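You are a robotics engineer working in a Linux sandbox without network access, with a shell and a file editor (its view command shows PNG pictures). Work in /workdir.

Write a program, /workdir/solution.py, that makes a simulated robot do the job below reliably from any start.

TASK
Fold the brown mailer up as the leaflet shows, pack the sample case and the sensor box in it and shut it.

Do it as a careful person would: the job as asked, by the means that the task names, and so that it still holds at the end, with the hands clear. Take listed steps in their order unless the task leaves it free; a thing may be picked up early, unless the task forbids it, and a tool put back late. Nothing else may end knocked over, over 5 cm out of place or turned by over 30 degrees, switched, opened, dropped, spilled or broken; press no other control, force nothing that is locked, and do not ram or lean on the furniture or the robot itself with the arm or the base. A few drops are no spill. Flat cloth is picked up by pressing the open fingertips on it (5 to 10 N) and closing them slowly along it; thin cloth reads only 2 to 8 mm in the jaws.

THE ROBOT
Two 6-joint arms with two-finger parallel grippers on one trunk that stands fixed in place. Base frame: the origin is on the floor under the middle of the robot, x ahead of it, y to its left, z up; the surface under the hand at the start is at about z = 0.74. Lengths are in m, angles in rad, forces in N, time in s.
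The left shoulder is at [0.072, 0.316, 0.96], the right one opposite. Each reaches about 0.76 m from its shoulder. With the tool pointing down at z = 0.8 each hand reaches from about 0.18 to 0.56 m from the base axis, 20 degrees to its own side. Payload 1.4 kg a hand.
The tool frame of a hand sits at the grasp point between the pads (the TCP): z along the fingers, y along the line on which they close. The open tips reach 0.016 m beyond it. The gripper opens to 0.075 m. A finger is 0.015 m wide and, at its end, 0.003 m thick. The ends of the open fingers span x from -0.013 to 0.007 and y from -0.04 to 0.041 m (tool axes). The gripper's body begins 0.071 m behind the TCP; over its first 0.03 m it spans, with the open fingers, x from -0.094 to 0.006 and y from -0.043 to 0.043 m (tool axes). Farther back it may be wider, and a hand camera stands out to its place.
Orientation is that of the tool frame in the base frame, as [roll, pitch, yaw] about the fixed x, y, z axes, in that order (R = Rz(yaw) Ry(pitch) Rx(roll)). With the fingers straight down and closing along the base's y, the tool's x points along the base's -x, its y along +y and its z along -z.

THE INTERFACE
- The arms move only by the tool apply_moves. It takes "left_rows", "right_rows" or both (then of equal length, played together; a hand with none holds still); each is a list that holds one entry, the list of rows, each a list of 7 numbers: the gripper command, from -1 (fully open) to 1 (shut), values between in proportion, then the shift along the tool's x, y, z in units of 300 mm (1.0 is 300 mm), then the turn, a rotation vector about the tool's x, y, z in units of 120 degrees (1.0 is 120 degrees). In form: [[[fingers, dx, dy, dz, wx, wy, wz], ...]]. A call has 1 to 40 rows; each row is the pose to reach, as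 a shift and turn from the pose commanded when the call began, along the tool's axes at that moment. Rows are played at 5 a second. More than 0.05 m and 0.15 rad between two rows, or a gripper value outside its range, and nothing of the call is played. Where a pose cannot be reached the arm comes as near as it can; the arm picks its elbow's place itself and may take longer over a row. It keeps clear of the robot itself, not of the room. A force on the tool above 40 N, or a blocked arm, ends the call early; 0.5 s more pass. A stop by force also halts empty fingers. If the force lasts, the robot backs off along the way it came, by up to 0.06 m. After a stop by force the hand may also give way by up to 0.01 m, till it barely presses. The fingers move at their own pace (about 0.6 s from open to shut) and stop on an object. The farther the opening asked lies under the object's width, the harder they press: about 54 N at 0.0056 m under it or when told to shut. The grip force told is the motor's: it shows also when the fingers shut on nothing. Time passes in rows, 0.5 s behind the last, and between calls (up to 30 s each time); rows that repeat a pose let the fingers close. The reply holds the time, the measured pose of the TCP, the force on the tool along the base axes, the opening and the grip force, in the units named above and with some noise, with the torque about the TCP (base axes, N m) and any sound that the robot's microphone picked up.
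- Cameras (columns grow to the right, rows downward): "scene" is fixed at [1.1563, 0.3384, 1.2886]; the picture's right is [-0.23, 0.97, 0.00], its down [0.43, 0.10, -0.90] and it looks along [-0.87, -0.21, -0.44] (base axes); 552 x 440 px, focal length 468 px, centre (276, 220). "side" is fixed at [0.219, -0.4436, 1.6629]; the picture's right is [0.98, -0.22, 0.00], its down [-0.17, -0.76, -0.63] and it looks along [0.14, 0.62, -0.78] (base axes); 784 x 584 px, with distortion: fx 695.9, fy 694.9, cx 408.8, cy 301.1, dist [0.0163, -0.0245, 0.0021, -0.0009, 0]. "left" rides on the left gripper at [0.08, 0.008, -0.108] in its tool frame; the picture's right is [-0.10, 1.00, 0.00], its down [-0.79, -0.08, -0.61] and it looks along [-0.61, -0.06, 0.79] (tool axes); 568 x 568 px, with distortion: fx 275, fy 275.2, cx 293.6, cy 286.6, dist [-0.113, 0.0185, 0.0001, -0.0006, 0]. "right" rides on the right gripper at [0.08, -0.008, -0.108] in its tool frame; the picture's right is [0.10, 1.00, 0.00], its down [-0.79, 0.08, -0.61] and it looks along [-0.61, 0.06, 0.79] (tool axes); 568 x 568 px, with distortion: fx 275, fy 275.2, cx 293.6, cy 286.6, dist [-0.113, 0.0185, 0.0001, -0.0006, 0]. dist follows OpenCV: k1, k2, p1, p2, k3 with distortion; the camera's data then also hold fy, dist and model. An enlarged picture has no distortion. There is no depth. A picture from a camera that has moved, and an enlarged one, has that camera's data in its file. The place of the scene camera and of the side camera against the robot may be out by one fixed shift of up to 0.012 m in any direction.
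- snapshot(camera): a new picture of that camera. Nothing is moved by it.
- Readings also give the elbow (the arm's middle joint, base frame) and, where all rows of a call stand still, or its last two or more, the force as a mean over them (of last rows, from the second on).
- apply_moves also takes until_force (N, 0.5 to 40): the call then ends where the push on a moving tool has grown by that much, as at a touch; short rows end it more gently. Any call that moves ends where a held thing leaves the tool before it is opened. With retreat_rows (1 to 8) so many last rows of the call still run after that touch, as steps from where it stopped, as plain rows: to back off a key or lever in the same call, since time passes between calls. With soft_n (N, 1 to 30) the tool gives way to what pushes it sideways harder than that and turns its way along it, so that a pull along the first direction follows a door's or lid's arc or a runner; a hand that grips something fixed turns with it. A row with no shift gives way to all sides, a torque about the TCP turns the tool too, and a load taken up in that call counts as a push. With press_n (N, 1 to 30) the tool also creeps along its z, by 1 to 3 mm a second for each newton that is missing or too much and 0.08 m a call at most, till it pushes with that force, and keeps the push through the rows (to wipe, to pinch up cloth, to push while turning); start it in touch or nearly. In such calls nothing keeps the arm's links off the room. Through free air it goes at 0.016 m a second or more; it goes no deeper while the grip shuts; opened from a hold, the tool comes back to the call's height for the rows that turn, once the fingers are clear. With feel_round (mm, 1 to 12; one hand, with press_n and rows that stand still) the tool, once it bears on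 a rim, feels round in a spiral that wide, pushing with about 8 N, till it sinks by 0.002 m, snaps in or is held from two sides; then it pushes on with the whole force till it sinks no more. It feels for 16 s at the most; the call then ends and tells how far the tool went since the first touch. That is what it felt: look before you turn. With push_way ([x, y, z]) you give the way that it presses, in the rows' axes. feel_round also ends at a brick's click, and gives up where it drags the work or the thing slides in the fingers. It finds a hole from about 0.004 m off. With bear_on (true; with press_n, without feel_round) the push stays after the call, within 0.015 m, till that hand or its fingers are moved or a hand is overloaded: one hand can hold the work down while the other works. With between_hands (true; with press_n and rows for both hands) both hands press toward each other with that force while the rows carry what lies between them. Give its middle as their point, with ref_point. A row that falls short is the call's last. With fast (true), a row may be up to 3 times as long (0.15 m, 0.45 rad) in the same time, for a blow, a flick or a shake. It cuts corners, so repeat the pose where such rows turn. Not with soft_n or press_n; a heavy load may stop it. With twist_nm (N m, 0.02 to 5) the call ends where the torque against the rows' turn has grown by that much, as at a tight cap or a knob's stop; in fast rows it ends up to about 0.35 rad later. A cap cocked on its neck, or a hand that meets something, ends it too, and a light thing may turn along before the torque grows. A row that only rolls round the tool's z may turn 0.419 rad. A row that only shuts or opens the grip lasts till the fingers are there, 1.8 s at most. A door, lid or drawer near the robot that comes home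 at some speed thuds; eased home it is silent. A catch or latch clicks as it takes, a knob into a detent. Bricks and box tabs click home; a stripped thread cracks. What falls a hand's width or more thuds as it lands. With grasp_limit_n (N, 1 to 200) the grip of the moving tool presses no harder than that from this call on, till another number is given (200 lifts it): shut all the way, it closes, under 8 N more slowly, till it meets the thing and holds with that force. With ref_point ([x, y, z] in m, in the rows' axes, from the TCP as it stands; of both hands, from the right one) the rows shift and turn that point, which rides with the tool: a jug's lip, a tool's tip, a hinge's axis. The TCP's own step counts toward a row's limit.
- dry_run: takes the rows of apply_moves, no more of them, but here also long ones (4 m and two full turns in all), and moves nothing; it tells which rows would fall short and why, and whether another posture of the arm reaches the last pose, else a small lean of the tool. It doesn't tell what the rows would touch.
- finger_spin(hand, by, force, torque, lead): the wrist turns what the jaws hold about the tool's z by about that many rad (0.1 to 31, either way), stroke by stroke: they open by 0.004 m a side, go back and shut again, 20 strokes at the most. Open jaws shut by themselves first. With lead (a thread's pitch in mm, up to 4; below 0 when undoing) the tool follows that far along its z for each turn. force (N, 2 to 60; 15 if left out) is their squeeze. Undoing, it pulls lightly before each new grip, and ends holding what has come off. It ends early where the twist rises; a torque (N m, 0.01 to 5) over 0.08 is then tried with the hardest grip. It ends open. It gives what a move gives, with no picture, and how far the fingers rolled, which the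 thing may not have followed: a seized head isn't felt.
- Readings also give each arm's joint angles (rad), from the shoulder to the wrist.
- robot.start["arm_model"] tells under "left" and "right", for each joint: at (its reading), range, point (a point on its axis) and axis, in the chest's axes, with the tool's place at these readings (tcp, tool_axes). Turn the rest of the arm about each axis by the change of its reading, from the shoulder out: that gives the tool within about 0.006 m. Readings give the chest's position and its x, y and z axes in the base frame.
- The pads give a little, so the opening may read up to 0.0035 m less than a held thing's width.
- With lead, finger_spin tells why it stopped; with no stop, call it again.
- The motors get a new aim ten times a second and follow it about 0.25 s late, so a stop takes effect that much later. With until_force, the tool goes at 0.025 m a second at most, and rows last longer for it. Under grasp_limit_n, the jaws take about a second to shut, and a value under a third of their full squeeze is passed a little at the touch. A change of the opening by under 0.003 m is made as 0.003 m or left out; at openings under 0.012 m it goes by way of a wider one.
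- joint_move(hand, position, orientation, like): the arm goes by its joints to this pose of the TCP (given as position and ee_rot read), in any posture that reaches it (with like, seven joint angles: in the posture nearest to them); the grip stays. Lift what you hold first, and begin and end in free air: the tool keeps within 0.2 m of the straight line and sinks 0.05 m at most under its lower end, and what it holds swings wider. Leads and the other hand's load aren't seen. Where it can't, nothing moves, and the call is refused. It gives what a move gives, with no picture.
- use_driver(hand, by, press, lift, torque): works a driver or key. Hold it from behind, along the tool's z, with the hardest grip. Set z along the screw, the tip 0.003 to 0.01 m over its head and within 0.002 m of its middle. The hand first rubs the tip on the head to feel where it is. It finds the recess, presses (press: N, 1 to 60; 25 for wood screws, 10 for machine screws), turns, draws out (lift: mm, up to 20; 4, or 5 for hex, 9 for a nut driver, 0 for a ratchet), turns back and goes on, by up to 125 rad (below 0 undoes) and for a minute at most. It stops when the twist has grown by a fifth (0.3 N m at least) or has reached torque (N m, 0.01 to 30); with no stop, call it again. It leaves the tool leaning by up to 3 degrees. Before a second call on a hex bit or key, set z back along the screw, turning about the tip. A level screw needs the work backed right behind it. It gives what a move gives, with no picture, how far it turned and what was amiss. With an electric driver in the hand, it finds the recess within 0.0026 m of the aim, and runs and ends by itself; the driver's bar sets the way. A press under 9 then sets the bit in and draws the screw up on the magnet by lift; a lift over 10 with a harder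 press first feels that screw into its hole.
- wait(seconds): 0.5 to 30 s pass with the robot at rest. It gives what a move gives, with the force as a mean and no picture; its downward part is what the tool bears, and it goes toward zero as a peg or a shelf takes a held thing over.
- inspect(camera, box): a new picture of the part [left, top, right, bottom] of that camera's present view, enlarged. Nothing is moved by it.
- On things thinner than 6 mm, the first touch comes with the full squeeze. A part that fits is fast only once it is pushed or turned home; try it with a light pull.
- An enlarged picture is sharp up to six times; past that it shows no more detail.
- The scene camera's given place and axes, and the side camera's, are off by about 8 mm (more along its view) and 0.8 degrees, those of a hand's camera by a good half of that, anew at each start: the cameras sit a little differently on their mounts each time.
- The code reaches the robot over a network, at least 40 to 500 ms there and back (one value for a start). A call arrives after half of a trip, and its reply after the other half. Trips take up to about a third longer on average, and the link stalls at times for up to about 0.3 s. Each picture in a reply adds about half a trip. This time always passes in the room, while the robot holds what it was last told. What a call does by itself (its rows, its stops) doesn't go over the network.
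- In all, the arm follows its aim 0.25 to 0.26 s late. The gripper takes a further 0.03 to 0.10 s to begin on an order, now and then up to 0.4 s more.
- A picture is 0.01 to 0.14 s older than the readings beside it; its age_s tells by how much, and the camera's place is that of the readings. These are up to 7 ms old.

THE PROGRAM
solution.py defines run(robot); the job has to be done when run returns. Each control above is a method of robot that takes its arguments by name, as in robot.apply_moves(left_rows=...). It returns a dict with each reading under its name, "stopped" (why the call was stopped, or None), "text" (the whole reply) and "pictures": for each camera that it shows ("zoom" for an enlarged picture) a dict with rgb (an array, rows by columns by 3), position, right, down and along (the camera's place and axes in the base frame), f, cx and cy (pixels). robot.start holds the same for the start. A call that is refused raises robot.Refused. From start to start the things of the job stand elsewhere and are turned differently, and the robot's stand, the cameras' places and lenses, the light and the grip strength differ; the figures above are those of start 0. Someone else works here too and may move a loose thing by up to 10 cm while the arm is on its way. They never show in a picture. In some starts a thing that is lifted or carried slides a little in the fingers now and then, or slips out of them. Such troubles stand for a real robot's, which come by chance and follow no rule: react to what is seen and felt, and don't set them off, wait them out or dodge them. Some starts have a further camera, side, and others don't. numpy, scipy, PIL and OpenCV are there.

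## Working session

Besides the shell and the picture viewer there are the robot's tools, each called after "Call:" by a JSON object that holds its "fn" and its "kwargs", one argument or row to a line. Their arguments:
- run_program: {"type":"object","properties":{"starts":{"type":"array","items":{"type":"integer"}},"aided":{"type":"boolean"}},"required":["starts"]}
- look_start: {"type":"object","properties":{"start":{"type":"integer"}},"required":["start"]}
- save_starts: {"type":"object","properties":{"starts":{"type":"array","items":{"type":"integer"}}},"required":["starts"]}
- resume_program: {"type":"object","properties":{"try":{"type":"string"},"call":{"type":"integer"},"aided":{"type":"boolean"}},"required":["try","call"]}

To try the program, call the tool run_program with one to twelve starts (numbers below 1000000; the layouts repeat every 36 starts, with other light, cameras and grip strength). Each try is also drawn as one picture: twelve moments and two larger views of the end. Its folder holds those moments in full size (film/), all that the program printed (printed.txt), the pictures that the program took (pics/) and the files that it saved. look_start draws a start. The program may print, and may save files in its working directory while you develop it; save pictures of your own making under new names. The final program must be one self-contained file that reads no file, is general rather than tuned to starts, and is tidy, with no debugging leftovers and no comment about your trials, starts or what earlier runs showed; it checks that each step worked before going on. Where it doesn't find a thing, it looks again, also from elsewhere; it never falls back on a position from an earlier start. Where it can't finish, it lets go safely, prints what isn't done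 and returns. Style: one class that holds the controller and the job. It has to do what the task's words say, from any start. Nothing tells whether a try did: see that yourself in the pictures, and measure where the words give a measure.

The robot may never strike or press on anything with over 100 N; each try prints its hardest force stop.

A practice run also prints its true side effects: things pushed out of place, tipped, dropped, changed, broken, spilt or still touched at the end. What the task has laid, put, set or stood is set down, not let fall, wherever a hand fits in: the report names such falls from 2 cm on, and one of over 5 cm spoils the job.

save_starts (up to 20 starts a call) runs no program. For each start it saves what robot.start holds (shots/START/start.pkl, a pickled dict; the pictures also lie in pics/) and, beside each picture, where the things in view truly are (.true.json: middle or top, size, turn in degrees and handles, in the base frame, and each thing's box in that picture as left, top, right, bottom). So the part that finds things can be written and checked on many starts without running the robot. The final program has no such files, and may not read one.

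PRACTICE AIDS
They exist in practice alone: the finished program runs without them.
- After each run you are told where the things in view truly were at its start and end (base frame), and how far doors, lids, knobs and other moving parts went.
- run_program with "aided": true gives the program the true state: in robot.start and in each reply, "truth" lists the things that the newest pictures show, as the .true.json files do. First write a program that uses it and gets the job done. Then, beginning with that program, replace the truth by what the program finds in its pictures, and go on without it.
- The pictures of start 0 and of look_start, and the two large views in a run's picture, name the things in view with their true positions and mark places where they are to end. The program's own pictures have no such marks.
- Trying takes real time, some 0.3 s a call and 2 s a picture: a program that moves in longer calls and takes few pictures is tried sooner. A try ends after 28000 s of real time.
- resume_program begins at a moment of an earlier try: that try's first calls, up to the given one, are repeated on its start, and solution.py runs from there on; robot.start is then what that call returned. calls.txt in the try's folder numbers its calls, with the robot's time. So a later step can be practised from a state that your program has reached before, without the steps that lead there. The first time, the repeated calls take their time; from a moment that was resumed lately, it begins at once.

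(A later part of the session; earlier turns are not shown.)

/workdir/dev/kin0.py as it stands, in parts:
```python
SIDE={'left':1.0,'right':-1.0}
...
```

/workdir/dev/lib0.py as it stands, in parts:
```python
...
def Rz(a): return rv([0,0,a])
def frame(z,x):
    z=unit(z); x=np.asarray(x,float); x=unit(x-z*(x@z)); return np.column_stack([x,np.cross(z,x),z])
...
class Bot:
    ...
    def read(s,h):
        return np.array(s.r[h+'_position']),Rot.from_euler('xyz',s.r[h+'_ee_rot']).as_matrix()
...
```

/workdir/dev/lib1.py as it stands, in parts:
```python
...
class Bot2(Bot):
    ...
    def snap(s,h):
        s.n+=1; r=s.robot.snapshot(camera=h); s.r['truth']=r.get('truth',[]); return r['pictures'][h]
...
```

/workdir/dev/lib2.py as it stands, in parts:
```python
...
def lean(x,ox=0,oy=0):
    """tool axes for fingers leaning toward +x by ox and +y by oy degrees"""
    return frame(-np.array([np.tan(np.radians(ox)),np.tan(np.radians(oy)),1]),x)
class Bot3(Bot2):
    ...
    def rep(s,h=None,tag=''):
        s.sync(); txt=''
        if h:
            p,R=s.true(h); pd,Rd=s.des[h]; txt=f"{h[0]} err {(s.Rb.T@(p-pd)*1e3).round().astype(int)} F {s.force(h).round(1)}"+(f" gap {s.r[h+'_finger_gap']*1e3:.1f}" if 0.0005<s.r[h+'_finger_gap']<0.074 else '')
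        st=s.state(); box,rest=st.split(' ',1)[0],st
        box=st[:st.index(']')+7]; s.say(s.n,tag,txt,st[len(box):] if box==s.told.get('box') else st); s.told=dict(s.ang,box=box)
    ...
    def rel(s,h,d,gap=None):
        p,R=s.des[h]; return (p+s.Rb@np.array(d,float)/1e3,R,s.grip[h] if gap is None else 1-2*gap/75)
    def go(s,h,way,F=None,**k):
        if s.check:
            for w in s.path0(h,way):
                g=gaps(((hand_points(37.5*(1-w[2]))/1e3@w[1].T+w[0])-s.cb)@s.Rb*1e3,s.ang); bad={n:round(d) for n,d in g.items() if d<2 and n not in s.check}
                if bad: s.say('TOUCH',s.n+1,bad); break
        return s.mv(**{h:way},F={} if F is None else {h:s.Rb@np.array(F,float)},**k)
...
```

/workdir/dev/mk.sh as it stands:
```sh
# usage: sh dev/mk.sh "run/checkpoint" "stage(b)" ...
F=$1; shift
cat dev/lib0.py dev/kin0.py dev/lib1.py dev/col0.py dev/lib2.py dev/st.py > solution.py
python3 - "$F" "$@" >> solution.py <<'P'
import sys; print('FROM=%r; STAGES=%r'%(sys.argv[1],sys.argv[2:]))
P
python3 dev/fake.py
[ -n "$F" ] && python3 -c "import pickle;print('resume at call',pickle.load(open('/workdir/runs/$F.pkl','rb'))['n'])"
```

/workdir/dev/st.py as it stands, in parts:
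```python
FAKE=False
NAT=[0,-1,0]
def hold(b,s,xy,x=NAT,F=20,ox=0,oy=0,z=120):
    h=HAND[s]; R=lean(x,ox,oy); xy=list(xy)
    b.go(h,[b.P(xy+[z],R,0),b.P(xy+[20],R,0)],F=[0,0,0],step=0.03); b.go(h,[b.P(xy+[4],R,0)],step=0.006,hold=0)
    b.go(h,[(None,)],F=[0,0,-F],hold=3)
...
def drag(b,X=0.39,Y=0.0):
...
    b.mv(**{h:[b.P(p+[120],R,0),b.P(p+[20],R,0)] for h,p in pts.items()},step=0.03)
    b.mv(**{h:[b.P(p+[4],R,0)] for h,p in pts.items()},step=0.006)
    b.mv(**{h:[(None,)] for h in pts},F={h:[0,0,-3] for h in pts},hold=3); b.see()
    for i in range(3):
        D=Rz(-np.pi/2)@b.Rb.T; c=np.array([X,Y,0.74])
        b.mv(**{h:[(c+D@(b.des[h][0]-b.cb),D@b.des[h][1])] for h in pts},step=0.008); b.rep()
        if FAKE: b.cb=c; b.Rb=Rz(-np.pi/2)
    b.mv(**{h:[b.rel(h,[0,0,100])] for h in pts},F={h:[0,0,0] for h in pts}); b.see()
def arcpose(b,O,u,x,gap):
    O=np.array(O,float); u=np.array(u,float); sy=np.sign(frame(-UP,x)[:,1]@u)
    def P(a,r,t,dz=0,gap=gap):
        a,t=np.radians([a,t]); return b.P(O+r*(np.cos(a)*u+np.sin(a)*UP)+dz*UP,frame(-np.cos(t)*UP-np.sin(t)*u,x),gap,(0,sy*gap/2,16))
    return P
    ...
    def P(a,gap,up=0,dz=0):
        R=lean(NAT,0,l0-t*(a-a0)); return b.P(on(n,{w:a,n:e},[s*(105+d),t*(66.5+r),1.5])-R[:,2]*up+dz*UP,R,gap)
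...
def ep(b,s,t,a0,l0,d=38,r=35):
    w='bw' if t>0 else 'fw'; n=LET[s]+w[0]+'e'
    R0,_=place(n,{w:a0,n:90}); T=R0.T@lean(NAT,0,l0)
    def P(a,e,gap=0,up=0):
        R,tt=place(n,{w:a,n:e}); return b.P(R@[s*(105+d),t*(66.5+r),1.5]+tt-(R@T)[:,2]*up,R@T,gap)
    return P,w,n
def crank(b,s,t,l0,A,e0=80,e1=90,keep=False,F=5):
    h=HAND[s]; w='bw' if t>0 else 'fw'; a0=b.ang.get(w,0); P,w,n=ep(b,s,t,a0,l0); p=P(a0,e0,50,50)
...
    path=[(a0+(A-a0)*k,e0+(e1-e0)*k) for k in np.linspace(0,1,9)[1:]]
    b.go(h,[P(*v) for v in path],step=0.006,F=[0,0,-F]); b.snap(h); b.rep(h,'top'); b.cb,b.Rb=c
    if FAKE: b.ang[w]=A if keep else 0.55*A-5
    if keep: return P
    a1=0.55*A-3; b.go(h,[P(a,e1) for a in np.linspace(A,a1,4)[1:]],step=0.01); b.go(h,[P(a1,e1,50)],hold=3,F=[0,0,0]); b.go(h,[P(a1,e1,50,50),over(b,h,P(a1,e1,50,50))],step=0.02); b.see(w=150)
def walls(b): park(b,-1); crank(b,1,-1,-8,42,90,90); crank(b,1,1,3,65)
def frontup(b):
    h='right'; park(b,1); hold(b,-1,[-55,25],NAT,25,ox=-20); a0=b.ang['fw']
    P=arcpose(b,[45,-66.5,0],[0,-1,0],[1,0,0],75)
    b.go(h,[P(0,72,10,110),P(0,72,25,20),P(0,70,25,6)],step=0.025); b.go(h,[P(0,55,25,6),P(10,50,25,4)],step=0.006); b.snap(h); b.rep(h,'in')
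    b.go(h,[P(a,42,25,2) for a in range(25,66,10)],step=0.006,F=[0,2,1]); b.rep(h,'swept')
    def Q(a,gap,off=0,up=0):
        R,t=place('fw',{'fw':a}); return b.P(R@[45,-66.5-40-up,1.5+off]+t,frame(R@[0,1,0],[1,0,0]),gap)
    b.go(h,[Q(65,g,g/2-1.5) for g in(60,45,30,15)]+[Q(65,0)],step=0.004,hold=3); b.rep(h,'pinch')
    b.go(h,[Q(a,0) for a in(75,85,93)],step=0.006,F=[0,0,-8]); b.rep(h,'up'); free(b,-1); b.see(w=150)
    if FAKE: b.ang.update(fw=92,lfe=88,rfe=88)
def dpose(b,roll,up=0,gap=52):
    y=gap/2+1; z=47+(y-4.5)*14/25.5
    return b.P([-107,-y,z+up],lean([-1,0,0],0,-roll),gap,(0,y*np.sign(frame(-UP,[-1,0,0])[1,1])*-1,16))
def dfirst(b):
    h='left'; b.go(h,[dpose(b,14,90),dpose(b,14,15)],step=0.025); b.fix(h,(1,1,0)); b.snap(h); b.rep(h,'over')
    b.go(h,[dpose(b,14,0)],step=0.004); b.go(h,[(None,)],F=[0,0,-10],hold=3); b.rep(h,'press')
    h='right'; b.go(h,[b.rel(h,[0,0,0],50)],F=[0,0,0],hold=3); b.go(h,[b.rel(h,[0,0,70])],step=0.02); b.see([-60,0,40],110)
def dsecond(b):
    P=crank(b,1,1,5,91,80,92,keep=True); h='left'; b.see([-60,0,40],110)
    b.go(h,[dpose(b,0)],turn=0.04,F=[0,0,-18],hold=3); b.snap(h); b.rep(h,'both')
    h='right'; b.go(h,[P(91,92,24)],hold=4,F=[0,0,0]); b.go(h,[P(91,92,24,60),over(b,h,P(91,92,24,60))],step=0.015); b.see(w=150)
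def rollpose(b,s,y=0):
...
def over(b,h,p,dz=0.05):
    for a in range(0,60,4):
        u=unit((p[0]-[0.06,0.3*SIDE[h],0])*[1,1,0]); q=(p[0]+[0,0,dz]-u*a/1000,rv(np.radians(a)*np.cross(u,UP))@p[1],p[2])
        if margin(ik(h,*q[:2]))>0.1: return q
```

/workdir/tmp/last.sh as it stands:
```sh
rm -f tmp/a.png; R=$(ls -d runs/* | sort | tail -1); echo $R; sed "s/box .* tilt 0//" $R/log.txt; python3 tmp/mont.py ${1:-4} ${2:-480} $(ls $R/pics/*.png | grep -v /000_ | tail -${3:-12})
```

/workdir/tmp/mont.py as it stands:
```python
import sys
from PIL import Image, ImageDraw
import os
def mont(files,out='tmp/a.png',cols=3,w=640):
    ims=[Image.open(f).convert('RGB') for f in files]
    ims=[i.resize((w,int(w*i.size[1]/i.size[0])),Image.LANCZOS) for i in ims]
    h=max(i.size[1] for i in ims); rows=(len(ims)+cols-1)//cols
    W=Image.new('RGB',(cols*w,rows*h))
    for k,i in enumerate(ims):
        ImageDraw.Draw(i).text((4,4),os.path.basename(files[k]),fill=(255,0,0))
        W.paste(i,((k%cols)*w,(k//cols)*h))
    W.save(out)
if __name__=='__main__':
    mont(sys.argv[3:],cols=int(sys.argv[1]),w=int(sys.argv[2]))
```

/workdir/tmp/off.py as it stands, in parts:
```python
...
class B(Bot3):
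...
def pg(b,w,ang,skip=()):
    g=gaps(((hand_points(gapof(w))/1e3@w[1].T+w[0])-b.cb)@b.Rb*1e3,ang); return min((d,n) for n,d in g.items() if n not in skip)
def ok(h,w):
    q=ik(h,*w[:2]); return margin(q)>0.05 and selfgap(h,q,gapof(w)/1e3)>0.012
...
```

```bash
cd /workdir && python3 - <<'E'
s=open('dev/st.py').read()
s=s.replace("def arcpose(b,O,u,x,gap):","def arcpose(b,O,u,x,gap,side=0):").replace("frame(-np.cos(t)*UP-np.sin(t)*u,x),gap,(0,sy*gap/2,16))","frame(-np.cos(t)*UP-np.sin(t)*u-side*np.array(x),x),gap,(0,sy*gap/2,16))")
s=s.replace("hold(b,-1,[-55,25],NAT,25,ox=-20)","hold(b,-1,[-55,25],NAT,25,ox=-24)").replace("P=arcpose(b,[45,-66.5,0],[0,-1,0],[1,0,0],75)","P=arcpose(b,[72,-66.5,0],[0,-1,0],[1,0,0],75,0.27)")
s=s.replace("b.P(R@[45,-66.5-40-up,1.5+off]+t,frame(R@[0,1,0],[1,0,0]),gap)","b.P(R@[72,-66.5-40-up,1.5+off]+t,frame(R@[-0.27,1,0],[1,0,0]),gap)")
s=s.replace("lean([-1,0,0],0,-roll)","lean([-1,0,0],-12,-roll)")
s=s.replace("R=lean(NAT,0,-18); pts={'left':[-78,0],'right':[78,0]}","R={h:lean(NAT,-8*SIDE[h],-12) for h in SIDE}; pts={'left':[-78,0],'right':[78,0]}").replace("b.P(p+[120],R,0),b.P(p+[20],R,0)] for","b.P(p+[120],R[h],0),b.P(p+[20],R[h],0)] for").replace("[b.P(p+[4],R,0)] for","[b.P(p+[4],R[h],0)] for")
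open('dev/st.py','w').write(s)
E
sh dev/mk.sh "035_start14/flap-1" "drag(b,0.395)" "walls(b)" "frontup(b)" "dfirst(b)" "dsecond(b)" "roll(b,1)"
```

```text
== drag(b,0.395)
== walls(b)
== frontup(b)
== dfirst(b)
CLEARANCE 159 ((0.004366782523469975), (69), (19))
== dsecond(b)
== roll(b,1)

resume at call 115
```

Call:
{"fn": "resume_program", "kwargs": {
  "try": "035_start14",
  "call": 115,
  "aided": true
}}

```text
start 14: the program crashed; ended at 286 s after 20 calls; force stops 0; side effects: none; picture: runs/036_start14/film.png
truly, at the start (base frame, m): brown mailer middle [0.366, 0.078, 0.741], turned -94.0 degrees; sample case middle [0.484, 0.337, 0.749], turned -36.0 degrees; brown mailer inside top [0.37, 0.078, 0.743], turned -94.0 degrees; sensor box middle [0.458, -0.275, 0.75], turned -55.0 degrees; brown mailer right wall top middle [0.352, -0.098, 0.741], turned to 0.0 degrees (shut 90.0, open 0.0); brown mailer right outer wall middle [0.355, -0.062, 0.741], turned to 0.0 degrees (shut 90.0, open 0.0); brown mailer right inner wall middle [0.349, -0.133, 0.741], turned to 0.0 degrees (shut 90.0, open 0.0); brown mailer right front ear middle [0.258, -0.049, 0.741], turned to -0.0 degrees (shut 90.0, open 0.0); brown mailer right back ear middle [0.453, -0.063, 0.741], turned to 0.0 degrees (shut 90.0, open 0.0); brown mailer front wall middle [0.267, 0.086, 0.741], turned to 0.0 degrees (shut 90.0, open 0.0); brown mailer back wall middle [0.465, 0.071, 0.741], turned to -0.0 degrees (shut 90.0, open 0.0); brown mailer right lid wing middle [0.554, -0.058, 0.741], turned to 0.0 degrees (shut 90.0, open 0.0); brown mailer left inner wall middle [0.382, 0.29, 0.741], turned to 0.0 degrees (shut 90.0, open 0.0); brown mailer lid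 middle [0.562, 0.063, 0.741], turned to -0.0 degrees (shut 90.0, open 0.0); brown mailer left front ear middle [0.278, 0.22, 0.741], turned to -0.0 degrees (shut 90.0, open 0.0); brown mailer left wall top middle [0.379, 0.255, 0.741], turned to 0.0 degrees (shut 90.0, open 0.0)
truly, at the end (base frame, m): brown mailer middle [0.398, -0.001, 0.742], turned -86.0 degrees; sample case middle [0.397, 0.453, 0.749], turned 1.0 degrees; brown mailer inside top [0.402, -0.001, 0.743], turned -86.0 degrees; sensor box middle [0.356, -0.441, 0.75], turned 1.0 degrees; brown mailer right front ear middle [0.32, -0.123, 0.778], turned to 68.4 degrees (shut 90.0, open 0.0); brown mailer right inner wall middle [0.412, -0.172, 0.823], turned to 8.6 degrees (shut 90.0, open 0.0); brown mailer right wall top middle [0.41, -0.155, 0.792], turned to 5.0 degrees (shut 90.0, open 0.0); brown mailer right outer wall middle [0.408, -0.131, 0.766], turned to 47.4 degrees (shut 90.0, open 0.0); brown mailer front wall middle [0.301, -0.008, 0.752], turned to 18.1 degrees (shut 90.0, open 0.0); brown mailer left inner wall middle [0.385, 0.169, 0.825], turned to 5.7 degrees (shut 90.0, open 0.0); brown mailer right back ear middle [0.505, -0.11, 0.769], turned to 66.1 degrees (shut 90.0, open 0.0); brown mailer left wall top middle [0.387, 0.15, 0.795], turned to 2.6 degrees (shut 90.0, open 0.0); brown mailer left front ear middle [0.302, 0.108, 0.778], turned to 67.8 degrees (shut 90.0, open 0.0); brown mailer back wall middle [0.497, 0.007, 0.742], turned to -0.0 degrees (shut 90.0, open 0.0); brown mailer left outer wall middle [0.389, 0.128, 0.767], turned to 50.6 degrees (shut 90.0, open 0.0); brown mailer left back ear middle [0.487, 0.123, 0.769], turned to 66.7 degrees (shut 90.0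, open 0.0)
truly, parts that move: brown mailer right wall top turns from 90 (shut) to 0 (open) degrees: 0 at the start, 0 to 19.3 on the way, 5 at the end; brown mailer right outer wall turns from 90 (shut) to 0 (open) degrees: 0 at the start, -4.4 to 103.3 on the way, 47.4 at the end; brown mailer right inner wall turns from 90 (shut) to 0 (open) degrees: 0 at the start, 0 to 28.3 on the way, 8.6 at the end; brown mailer right front ear turns from 90 (shut) to 0 (open) degrees: -0 at the start, -0 to 132.9 on the way, 68.4 at the end; brown mailer right back ear turns from 90 (shut) to 0 (open) degrees: 0 at the start, 0 to 130.1 on the way, 66.1 at the end; brown mailer front wall turns from 90 (shut) to 0 (open) degrees: 0 at the start, -3 to 41.2 on the way, 18.1 at the end; brown mailer back wall turns from 90 (shut) to 0 (open) degrees: -0 at the start, -0 to 2.1 on the way, -0 at the end; brown mailer right lid wing turns from 90 (shut) to 0 (open) degrees: 0 at the start, 0 to 1.3 on the way, 1.3 at the end
Traceback (most recent call last):
  File "solution.py", line 283, in run
    for st in STAGES: b.say('==',st); eval(st); b.save(''.join(c for c in st.replace('(b','',1) if c.isalnum() or c=='-'))
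                                      ~~~~^^^^
  File "<string>", line 1, in <module>
  File "solution.py", line 363, in walls
    def walls(b): park(b,-1); crank(b,1,-1,-8,42,90,90); crank(b,1,1,3,65)
                                                         ~~~~~^^^^^^^^^^^^
  File "solution.py", line 357, in crank
    b.go(h,[over(b,h,p),p],step=0.03); b.go(h,[P(a0,e0,50)],step=0.012); b.go(h,[P(a0,e0)],hold=4); b.snap(h); b.rep(h,'pinch'); b.cb,b.Rb=c=b.cb,b.Rb
    ~~~~^^^^^^^^^^^^^^^^^^^^^^^^^^^^^
  File "solution.py", line 249, in go
    return s.mv(**{h:way},F={} if F is None else {h:s.Rb@np.array(F,float)},**k)
           ~~~~^^^^^^^^^^^^^^^^^^^^^^^^^^^^^^^^^^^^^^^^^^^^^^^^^^^^^^^^^^^^^^^^^
  File "solution.py", line 117, in mv
    q=s.solve(h,p,R,-s.dir[h])
  File "solution.py", line 109, in solve
    q=ik(h,pa,Ra); assert q is not None,('unreachable',h,s.n,s.Rb.T@(p-s.cb)); pt,Rt=true_fk(h,s.cal[h],q,lag); pa=pa+p-pt; Ra=R@Rt.T@Ra
                          ^^^^^^^^^^^^^
AssertionError: ('unreachable', 'right', 135, array([0.123 , 0.105 , 0.1038]))
```

```bash
cd /workdir && sh tmp/last.sh 5 380 20
```

```text
runs/036_start14
== drag(b,0.395)
119 see    
120   box [388.  10.] -84.0 
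121   box [393.   4.] -85.0 
122   box [395.   1.] -87.0 
124 see   box [396.   0.] -87.0 
CHECKPOINT drag0395 124
== walls(b)
129 pinch r err [ 2 -2 -3] F [0.2 0.  1.1] gap 2.2 box [395.  -1.] -86.0 rfe=91
131 top r err [-2  1  0] F [ 0.   0.8 -3.6] gap 2.2 box [399.  -1.] -86.0 fw=41
135 see   box [398.  -1.] -86.0 rfe=68 fw=18
```

View /workdir/tmp/a.png

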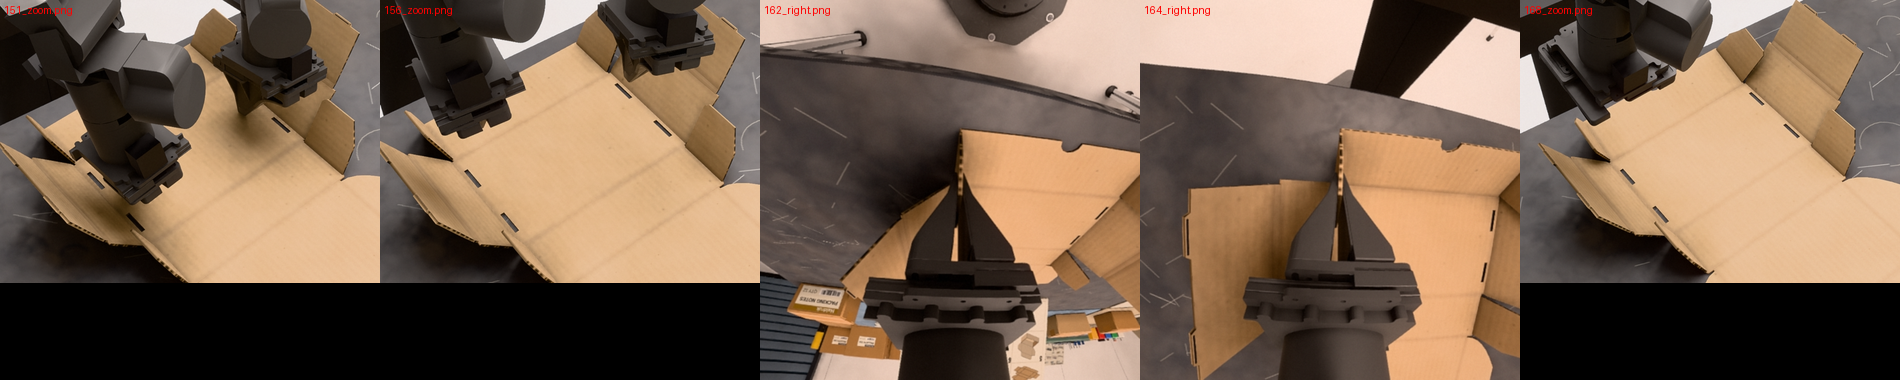

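```bash
cd /workdir && python3 - <<'E'
s=open('dev/st.py').read()
s=s.replace("p=P(a0,e0,50,50)","p=P(a0,e0,50,25)").replace("b.go(h,[over(b,h,p),p],step=0.03)","b.go(h,[over(b,h,p,0.08),over(b,h,p,0.03),p],step=0.025)")
s=s.replace("b.go(h,[P(a1,e1,50,50),over(b,h,P(a1,e1,50,50))],step=0.02)","b.go(h,[P(a1,e1,50,45),over(b,h,P(a1,e1,50,45))],step=0.02)")
s=s.replace("crank(b,1,1,3,65)","crank(b,1,1,-1,63)").replace("P=crank(b,1,1,5,91,80,92,keep=True)","P=crank(b,1,1,2,91,80,92,keep=True)")
open('dev/st.py','w').write(s)
E
sh dev/mk.sh "036_start14/drag0395" "walls(b)" "frontup(b)" "dfirst(b)" "dsecond(b)" "roll(b,1)"
```

```text
== walls(b)
== frontup(b)
== dfirst(b)
CLEARANCE 159 ((0.008740885445251256), (69), (19))
== dsecond(b)
== roll(b,1)

resume at call 124
```

Call:
{"fn": "resume_program", "kwargs": {
  "try": "036_start14",
  "call": 124,
  "aided": true
}}

```text
start 14: the program crashed; ended at 350 s after 44 calls; force stops 0; side effects: mailer left front ear is still touched; picture: runs/037_start14/film.png
truly, at the start (base frame, m): brown mailer middle [0.366, 0.078, 0.741], turned -94.0 degrees; sample case middle [0.484, 0.337, 0.749], turned -36.0 degrees; brown mailer inside top [0.37, 0.078, 0.743], turned -94.0 degrees; sensor box middle [0.458, -0.275, 0.75], turned -55.0 degrees; brown mailer right wall top middle [0.352, -0.098, 0.741], turned to 0.0 degrees (shut 90.0, open 0.0); brown mailer right outer wall middle [0.355, -0.062, 0.741], turned to 0.0 degrees (shut 90.0, open 0.0); brown mailer right inner wall middle [0.349, -0.133, 0.741], turned to 0.0 degrees (shut 90.0, open 0.0); brown mailer right front ear middle [0.258, -0.049, 0.741], turned to -0.0 degrees (shut 90.0, open 0.0); brown mailer right back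 ear middle [0.453, -0.063, 0.741], turned to 0.0 degrees (shut 90.0, open 0.0); brown mailer front wall middle [0.267, 0.086, 0.741], turned to 0.0 degrees (shut 90.0, open 0.0); brown mailer back wall middle [0.465, 0.071, 0.741], turned to -0.0 degrees (shut 90.0, open 0.0); brown mailer right lid wing middle [0.554, -0.058, 0.741], turned to 0.0 degrees (shut 90.0, open 0.0); brown mailer left inner wall middle [0.382, 0.29, 0.741], turned to 0.0 degrees (shut 90.0, open 0.0); brown mailer lid middle [0.562, 0.063, 0.741], turned to -0.0 degrees (shut 90.0, open 0.0); brown mailer left front ear middle [0.278, 0.22, 0.741], turned to -0.0 degrees (shut 90.0, open 0.0); brown mailer left wall top middle [0.379, 0.255, 0.741], turned to 0.0 degrees (shut 90.0, open 0.0)
truly, at the end (base frame, m): brown mailer middle [0.403, -0.007, 0.741], turned -79.0 degrees; sample case middle [0.397, 0.453, 0.749], turned 1.0 degrees; brown mailer inside top [0.407, -0.007, 0.743], turned -79.0 degrees; sensor box middle [0.356, -0.441, 0.75], turned 1.0 degrees; brown mailer left wall top middle [0.373, 0.146, 0.791], turned to 2.6 degrees (shut 90.0, open 0.0); brown mailer left front ear middle [0.348, 0.09, 0.772], turned to 88.5 degrees (shut 90.0, open 0.0); brown mailer left outer wall middle [0.378, 0.121, 0.765], turned to 45.8 degrees (shut 90.0, open 0.0); brown mailer left inner wall middle [0.369, 0.166, 0.819], turned to 5.7 degrees (shut 90.0, open 0.0); brown mailer left back ear middle [0.464, 0.124, 0.779], turned to 65.7 degrees (shut 90.0, open 0.0); brown mailer right front ear middle [0.388, -0.118, 0.772], turned to 88.2 degrees (shut 90.0, open 0.0); brown mailer front wall middle [0.339, -0.02, 0.774], turned to 92.0 degrees (shut 90.0, open 0.0); brown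 mailer right outer wall middle [0.428, -0.139, 0.761], turned to 37.4 degrees (shut 90.0, open 0.0); brown mailer right wall top middle [0.433, -0.167, 0.783], turned to 5.0 degrees (shut 90.0, open 0.0); brown mailer right inner wall middle [0.438, -0.189, 0.81], turned to 8.7 degrees (shut 90.0, open 0.0); brown mailer back wall middle [0.498, 0.011, 0.754], turned to 22.5 degrees (shut 90.0, open 0.0); brown mailer right back ear middle [0.508, -0.106, 0.779], turned to 66.4 degrees (shut 90.0, open 0.0)
truly, parts that move: brown mailer right wall top turns from 90 (shut) to 0 (open) degrees: 0 at the start, 0 to 5 on the way, 5 at the end; brown mailer right outer wall turns from 90 (shut) to 0 (open) degrees: 0 at the start, 0 to 48.2 on the way, 37.4 at the end; brown mailer right inner wall turns from 90 (shut) to 0 (open) degrees: 0 at the start, 0 to 8.7 on the way, 8.7 at the end; brown mailer right front ear turns from 90 (shut) to 0 (open) degrees: -0 at the start, -0 to 90.9 on the way, 88.2 at the end; brown mailer right back ear turns from 90 (shut) to 0 (open) degrees: 0 at the start, 0 to 92 on the way, 66.4 at the end; brown mailer front wall turns from 90 (shut) to 0 (open) degrees: 0 at the start, 0 to 92 on the way, 92 at the end; brown mailer back wall turns from 90 (shut) to 0 (open) degrees: -0 at the start, -0 to 61.9 on the way, 22.5 at the end; brown mailer right lid wing turns from 90 (shut) to 0 (open) degrees: 0 at the start, 0 to 1.3 on the way, 1.3 at the end
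Traceback (most recent call last):
  File "solution.py", line 283, in run
    for st in STAGES: b.say('==',st); eval(st); b.save(''.join(c for c in st.replace('(b','',1) if c.isalnum() or c=='-'))
                                      ~~~~^^^^
  File "<string>", line 1, in <module>
  File "solution.py", line 382, in dsecond
    P=crank(b,1,1,2,91,80,92,keep=True); h='left'; b.see([-60,0,40],110)
  File "solution.py", line 357, in crank
    b.go(h,[over(b,h,p,0.08),over(b,h,p,0.03),p],step=0.025); b.go(h,[P(a0,e0,50)],step=0.012); b.go(h,[P(a0,e0)],hold=4); b.snap(h); b.rep(h,'pinch'); b.cb,b.Rb=c=b.cb,b.Rb
    ~~~~^^^^^^^^^^^^^^^^^^^^^^^^^^^^^^^^^^^^^^^^^^^^^^^^^^^^
  File "solution.py", line 249, in go
    return s.mv(**{h:way},F={} if F is None else {h:s.Rb@np.array(F,float)},**k)
           ~~~~^^^^^^^^^^^^^^^^^^^^^^^^^^^^^^^^^^^^^^^^^^^^^^^^^^^^^^^^^^^^^^^^^
  File "solution.py", line 117, in mv
    q=s.solve(h,p,R,-s.dir[h])
  File "solution.py", line 109, in solve
    q=ik(h,pa,Ra); assert q is not None,('unreachable',h,s.n,s.Rb.T@(p-s.cb)); pt,Rt=true_fk(h,s.cal[h],q,lag); pa=pa+p-pt; Ra=R@Rt.T@Ra
                          ^^^^^^^^^^^^^
AssertionError: ('unreachable', 'right', 168, array([0.1181, 0.0862, 0.0899]))
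```

```bash
cd /workdir && sh tmp/last.sh 5 380 15
```

```text
runs/037_start14
== walls(b)
129 pinch r err [ 2 -1 -3] F [0.  0.  0.5] gap 2.2 box [395.  -1.] -86.0 rfe=91
131 top r err [-1  1 -1] F [ 0.   0.9 -3.2] gap 2.2 box [398.  -1.] -86.0 fw=41
135 see   box [397.  -1.] -86.0 rfe=68 fw=18
139 pinch r err [-2 -3 -2] F [ 0.2  0.2 -0.5] gap 2.2 box [398.  -2.] -86.0 rbe=80
141 top r err [ 3 -8 -8] F [ 0.2  0.9 -3.5] gap 2.2 box [388.  -6.] -85.0 rbe=92 row=36 rfe=38 bw=62 fw=9
145 see   box [392.  -5.] -85.0 rbe=67 rfe=53 bw=23 fw=13
CHECKPOINT walls 145
== frontup(b)
152 in r err [ 1 -8 -4] F [ 0.3  1.3 -0.5]  fw=18
153 swept r err [  5 -20 -13] F [0.6 4.  2.1] box [397.  -6.] -82.0 fw=38
154 pinch r err [4 4 4] F [-0.9  1.1  1.1] gap 2.4 box [403.  -7.] -79.0 rfe=58 fw=63
155 up r err [-4 -1  5] F [ 0.4  0.6 -8.4] gap 2.6  rfe=88 lfe=88 low=46 fw=92
158 see    
CHECKPOINT frontup 158
== dfirst(b)
163 over l err [ 0  1 -4] F [-0.1 -1.2  0.3] gap 52.4  
165 press l err [-3 -6 -1] F [  0.8   2.1 -13.2] gap 51.9  
CLEARANCE 167 (np.float64(0.003750656562688406), np.int64(19), np.int64(69))
168 see    
CHECKPOINT dfirst 168
== dsecond(b)
```

View /workdir/tmp/a.png

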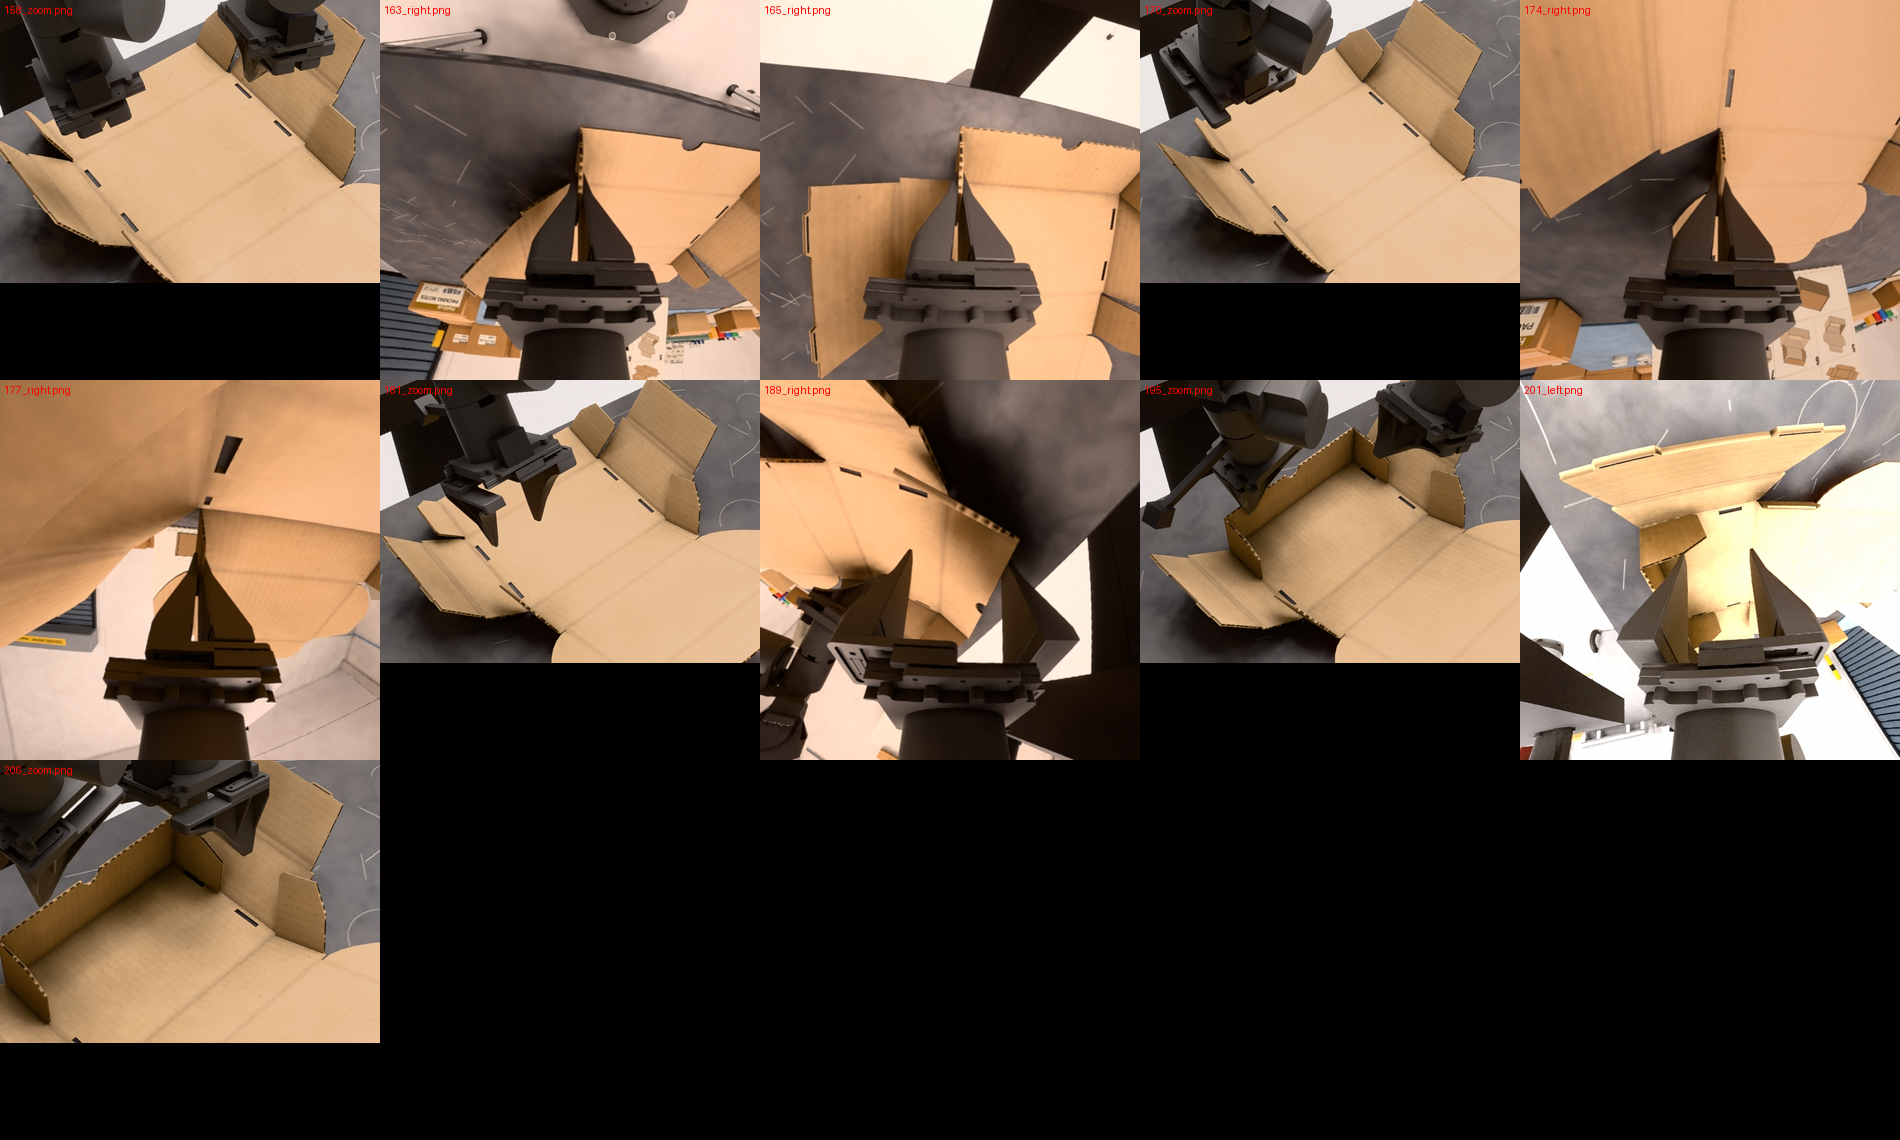

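```bash
cd /workdir && cat >> dev/st.py <<'E'
def carry(b,h,X,Y=0,yaw=-90,F=8):
    for i in range(2):
        D=Rz(np.radians(yaw))@b.Rb.T; c=np.array([X,Y,0.74])
        b.go(h,[(c+D@(b.des[h][0]-b.cb),D@b.des[h][1])],step=0.008,turn=0.04,F=[0,0,-2]); b.snap(h); b.rep(h,'carried')
        if FAKE: b.cb=c; b.Rb=Rz(np.radians(yaw))
    b.go(h,[(None,)],F=[0,0,-F],hold=2); b.rep(h)
E
sed -i 's/P=crank(b,1,1,2,91,80,92,keep=True)/P=crank(b,1,1,18,91,80,92,keep=True)/; s/b.go(h,\[b.rel(h,\[0,0,70\])\],step=0.02); b.see(\[-60,0,40\],110)/b.go(h,[b.rel(h,[25,0,70])],step=0.02); b.see([-60,0,40],110)/' dev/st.py
sh dev/mk.sh "037_start14/frontup" "carry(b,'right',0.355)" "dfirst(b)" "dsecond(b)" "roll(b,1)"
```

```text
== carry(b,'right',0.355)
== dfirst(b)
CLEARANCE 164 ((-0.006157403373163811), (69), (19))
CLEARANCE 167 ((0.006727650584591377), (19), (19))
CLEARANCE 168 ((0.004709619851294575), (19), (19))
== dsecond(b)

resume at call 158Traceback (most recent call last):
  File "/workdir/dev/fake.py", line 17, in <module>
    try: run(Fake(14))
         ~~~^^^^^^^^^^
  File "<string>", line 283, in run
  File "<string>", line 1, in <module>
  File "<string>", line 382, in dsecond
  File "<string>", line 357, in crank
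  File "<string>", line 249, in go
  File "<string>", line 117, in mv
  File "<string>", line 109, in solve
AssertionError: ('unreachable', 'right', 170, array([0.117 , 0.0974, 0.088 ]))
```

```bash
cd /workdir && cat > tmp/c.py <<'E'
exec(open('/workdir/tmp/off.py').read())
base=dict(rfe=88,rbe=67,lfe=88,lbe=67,row=45,low=45,rwt=5,riw=8,lwt=5,liw=8,fw=92)
for X,Y,yaw in((0.355,0,-90),(0.355,-0.04,-90),(0.34,-0.04,-95),(0.38,-0.04,-90)):
  b=B(X,Y,yaw)
  for a0 in(0,23,38):
    res=[]
    for e0,e1 in((75,90),(80,105),(70,115)):
     for d,r in((38,35),(48,30),(30,45)):
      for l0 in range(-20,31,4):
        P,w,n=ep(b,1,1,a0,l0,d,r); ang=dict(base); ang[w]=a0
        if not(ok('right',P(a0,e0,50)) and ok('right',P(a0,e0,50,25))) or pg(b,P(a0,e0,50),ang,(n,))[0]<3: continue
        for a in range(a0,104,4):
            e=e0+(e1-e0)*min(1,(a-a0)/60); A=dict(ang,**{w:a,n:e}); g=pg(b,P(a,e),A,(n,))
            if not ok('right',P(a,e)) or g[0]<4: break
        res.append((a-4,l0,e0,e1,d,g[1] if g[0]<4 else 'kin'))
    res.sort(reverse=True); print(X,Y,yaw,a0,res[:3])
E
python3 tmp/c.py
```

```text
0.355 0 -90 0 [(80, 12, 75, 90, 30, 'table'), (76, 16, 70, 115, 48, 'table'), (76, 12, 80, 105, 38, 'table')]
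0.355 0 -90 23 [(99, 12, 70, 115, 30, 'table'), (95, 12, 80, 105, 30, 'rfe'), (95, 12, 75, 90, 30, 'rfe')]
0.355 0 -90 38 [(98, 8, 70, 115, 48, 'fw'), (98, 4, 80, 105, 30, 'rfe'), (98, 4, 75, 90, 30, 'kin')]
0.355 -0.04 -90 0 [(80, 12, 75, 90, 30, 'table'), (76, 16, 70, 115, 48, 'table'), (76, 16, 70, 115, 38, 'table')]
0.355 -0.04 -90 23 [(99, 12, 70, 115, 30, 'table'), (95, 16, 70, 115, 38, 'rfe'), (95, 12, 80, 105, 30, 'rfe')]
0.355 -0.04 -90 38 [(98, 8, 70, 115, 48, 'fw'), (98, 4, 80, 105, 30, 'rfe'), (98, 4, 75, 90, 30, 'kin')]
0.34 -0.04 -95 0 [(84, 20, 75, 90, 30, 'table'), (80, 20, 80, 105, 48, 'table'), (80, 20, 80, 105, 38, 'table')]
0.34 -0.04 -95 23 [(99, 20, 75, 90, 30, 'rfe'), (99, 20, 70, 115, 38, 'rfe'), (99, 16, 80, 105, 30, 'rfe')]
0.34 -0.04 -95 38 [(98, 8, 70, 115, 48, 'fw'), (98, 4, 80, 105, 30, 'rfe'), (98, 4, 75, 90, 30, 'kin')]
0.38 -0.04 -90 0 [(76, 8, 75, 90, 30, 'table'), (72, 12, 70, 115, 48, 'table'), (72, 8, 80, 105, 48, 'table')]
0.38 -0.04 -90 23 [(95, 12, 70, 115, 38, 'table'), (95, 8, 80, 105, 30, 'table'), (95, 8, 75, 90, 30, 'table')]
0.38 -0.04 -90 38 [(98, 8, 70, 115, 48, 'fw'), (98, 4, 80, 105, 30, 'rfe'), (98, 4, 75, 90, 30, 'kin')]
```

```bash
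cd /workdir && sed -i 's/P=crank(b,1,1,18,91,80,92,keep=True)/P=crank(b,1,1,11,91,75,92,keep=True,d=30,r=43)/; s/def crank(b,s,t,l0,A,e0=80,e1=90,keep=False,F=5):/def crank(b,s,t,l0,A,e0=80,e1=90,keep=False,F=5,**k):/; s/P,w,n=ep(b,s,t,a0,l0); p=/P,w,n=ep(b,s,t,a0,l0,**k); p=/; s/lean(\[-1,0,0\],-12,-roll)/lean([-1,0,0],-17,-roll)/' dev/st.py
sed -i "s/h='left'; b.go(h,\[dpose(b,14,90),dpose(b,14,15)\],step=0.025)/h='left'; b.go(h,[b.rel(h,[-60,0,20]),dpose(b,14,90),dpose(b,14,15)],step=0.025)/" dev/st.py
sh dev/mk.sh "037_start14/frontup" "carry(b,'right',0.355)" "dfirst(b)" "dsecond(b)" "roll(b,1)"
```

```text
== carry(b,'right',0.355)
== dfirst(b)
== dsecond(b)
CLEARBODY 181 right -6
== roll(b,1)

resume at call 158
```

```bash
cd /workdir && python3 - <<'E'
s=open('dev/st.py').read()
s=s.replace("b.go(h,[P(91,92,24,60),over(b,h,P(91,92,24,60))],step=0.015)","b.go(h,[b.rel(h,[0,-5,50]),b.P([125,-10,150],lean(NAT,10,-20),24)],step=0.015)")
open('dev/st.py','w').write(s)
E
sh dev/mk.sh "037_start14/frontup" "carry(b,'right',0.36)" "dfirst(b)" "dsecond(b)" "roll(b,1)"
```

```text
== carry(b,'right',0.36)
== dfirst(b)
== dsecond(b)
== roll(b,1)

resume at call 158
```

Call:
{"fn": "resume_program", "kwargs": {
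  "try": "037_start14",
  "call": 158,
  "aided": true
}}

```text
start 14: the program ran to its end; ended at 405 s after 44 calls; force stops 0; side effects: mailer left back ear is still touched; picture: runs/038_start14/film.png
truly, at the start (base frame, m): brown mailer middle [0.366, 0.078, 0.741], turned -94.0 degrees; sample case middle [0.484, 0.337, 0.749], turned -36.0 degrees; brown mailer inside top [0.37, 0.078, 0.743], turned -94.0 degrees; sensor box middle [0.458, -0.275, 0.75], turned -55.0 degrees; brown mailer right wall top middle [0.352, -0.098, 0.741], turned to 0.0 degrees (shut 90.0, open 0.0); brown mailer right outer wall middle [0.355, -0.062, 0.741], turned to 0.0 degrees (shut 90.0, open 0.0); brown mailer right inner wall middle [0.349, -0.133, 0.741], turned to 0.0 degrees (shut 90.0, open 0.0); brown mailer right front ear middle [0.258, -0.049, 0.741], turned to -0.0 degrees (shut 90.0, open 0.0); brown mailer right back ear middle [0.453, -0.063, 0.741], turned to 0.0 degrees (shut 90.0, open 0.0); brown mailer front wall middle [0.267, 0.086, 0.741], turned to 0.0 degrees (shut 90.0, open 0.0); brown mailer back wall middle [0.465, 0.071, 0.741], turned to -0.0 degrees (shut 90.0, open 0.0); brown mailer right lid wing middle [0.554, -0.058, 0.741], turned to 0.0 degrees (shut 90.0, open 0.0); brown mailer left inner wall middle [0.382, 0.29, 0.741], turned to 0.0 degrees (shut 90.0, open 0.0); brown mailer lid middle [0.562, 0.063, 0.741], turned to -0.0 degrees (shut 90.0, open 0.0); brown mailer left front ear middle [0.278, 0.22, 0.741], turned to -0.0 degrees (shut 90.0, open 0.0); brown mailer left wall top middle [0.379, 0.255, 0.741], turned to 0.0 degrees (shut 90.0, open 0.0)
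truly, at the end (base frame, m): brown mailer middle [0.388, 0.0, 0.741], turned -76.0 degrees; sample case middle [0.397, 0.453, 0.749], turned 1.0 degrees; brown mailer inside top [0.392, 0.001, 0.743], turned -76.0 degrees; sensor box middle [0.356, -0.441, 0.75], turned 1.0 degrees; brown mailer left wall top middle [0.349, 0.154, 0.788], turned to 2.6 degrees (shut 90.0, open 0.0); brown mailer left back ear middle [0.396, 0.111, 0.772], turned to 88.9 degrees (shut 90.0, open 0.0); brown mailer left outer wall middle [0.355, 0.129, 0.764], turned to 42.9 degrees (shut 90.0, open 0.0); brown mailer left inner wall middle [0.344, 0.176, 0.816], turned to 5.7 degrees (shut 90.0, open 0.0); brown mailer left front ear middle [0.298, 0.097, 0.783], turned to 68.4 degrees (shut 90.0, open 0.0); brown mailer right inner wall middle [0.425, -0.147, 0.83], turned to 21.8 degrees (shut 90.0, open 0.0); brown mailer right lid wing middle [0.499, -0.097, 0.87], turned to -1.4 degrees (shut 90.0, open 0.0); brown mailer left lid wing middle [0.439, 0.138, 0.87], turned to 1.2 degrees (shut 90.0, open 0.0); brown mailer right wall top middle [0.425, -0.146, 0.795], turned to 16.9 degrees (shut 90.0, open 0.0); brown mailer right back ear middle [0.448, -0.093, 0.772], turned to 89.9 degrees (shut 90.0, open 0.0); brown mailer back wall middle [0.451, 0.016, 0.774], turned to 92.0 degrees (shut 90.0, open 0.0); brown mailer right outer wall middle [0.419, -0.125, 0.767], turned to 50.7 degrees (shut 90.0, open 0.0)
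truly, parts that move: brown mailer right wall top turns from 90 (shut) to 0 (open) degrees: 0 at the start, 0 to 34.1 on the way, 16.9 at the end; brown mailer right outer wall turns from 90 (shut) to 0 (open) degrees: 0 at the start, 0 to 90.5 on the way, 50.7 at the end; brown mailer right inner wall turns from 90 (shut) to 0 (open) degrees: 0 at the start, 0 to 41.7 on the way, 21.8 at the end; brown mailer right front ear turns from 90 (shut) to 0 (open) degrees: -0 at the start, -0 to 103.3 on the way, 103.3 at the end; brown mailer right back ear turns from 90 (shut) to 0 (open) degrees: 0 at the start, 0 to 92 on the way, 89.9 at the end; brown mailer front wall turns from 90 (shut) to 0 (open) degrees: 0 at the start, 0 to 92 on the way, 80.4 at the end; brown mailer back wall turns from 90 (shut) to 0 (open) degrees: -0 at the start, -0 to 92 on the way, 92 at the end; brown mailer right lid wing turns from 90 (shut) to 0 (open) degrees: 0 at the start, -1.4 to 1.3 on the way, -1.4 at the end
```

```bash
cd /workdir && sh tmp/last.sh 4 400 12
```

```text
runs/038_start14
== carry(b,'right',0.36)
160 carried r err [ 0 18  5] F [-1.  -2.6 -1.9] gap 2.6 box [384.  -2.] -89.0 rfe=82 lfe=84 fw=87
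162 carried r err [-2 22  5] F [-0.8 -3.2 -1.9] gap 2.6 box [365.   2.] -90.0 
163  r err [-2 20  5] F [-0.8 -2.8 -6.7] gap 2.6  
CHECKPOINT carryright036 163
== dfirst(b)
169 over l err [-3 -3 -6] F [ 0.4 -0.5  1. ] gap 52.4  
171 press l err [4 2 0] F [ -0.1   0.5 -11.6] gap 51.9 box [364.   1.] -91.0 rfe=82 lfe=86
174 see   box [363.   1.] -91.0 tilt 1 rfe=87 low=44 fw=90
CHECKPOINT dfirst 174
== dsecond(b)
178 pinch r err [0 0 0] F [-0.2 -0.4 -1.2] gap 2.0 box [362.   0.] -91.0 rbe=75
180 top r err [ 4 -5 -2] F [-0.2  1.2 -5.4] gap 2.0 box [359.   0.] -92.0 rbe=92 lbe=87
181 see    
183 both l err [1 7 0] F [  0.1  -0.6 -17. ] gap 52.4  rfe=75
186 see    rfe=73 bw=90 lid=-10
CHECKPOINT dsecond 186
== roll(b,1)
190 upright r err [12 14  9] F [ -6.2  -2.1 -11.3] gap 44.7 box [365.  -1.] -89.0 riw=15 rwt=10 rbe=90 row=90 rlw=-1 rfe=90 lfe=84
192 level r err [18 46 27] F [-10.3  -1.7 -21.7] gap 47.1 box [383.  -1.] -79.0 riw=27 rwt=21 rlw=1 rfe=92 lfe=75
194 down r err [21 59 46] F [ -6.9  -1.4 -22.8] gap 43.3 box [389.   0.] -75.0 riw=38 rwt=30 rlw=-1 rfe=99 lfe=68
196 near r err [-4 49 49] F [ -0.9  -1.8 -15.5] gap 14.5  riw=41 lid=-37
197 squeeze r err [-8 49 48] F [ -0.3  -2.2 -14.6]  rwt=33 row=89
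199 push r err [-9 47 44] F [ -0.6   0.2 -25.6]  
202 see   box [388.   0.] -76.0 riw=22 rwt=17 row=51 bw=92
CHECKPOINT roll1 202
```

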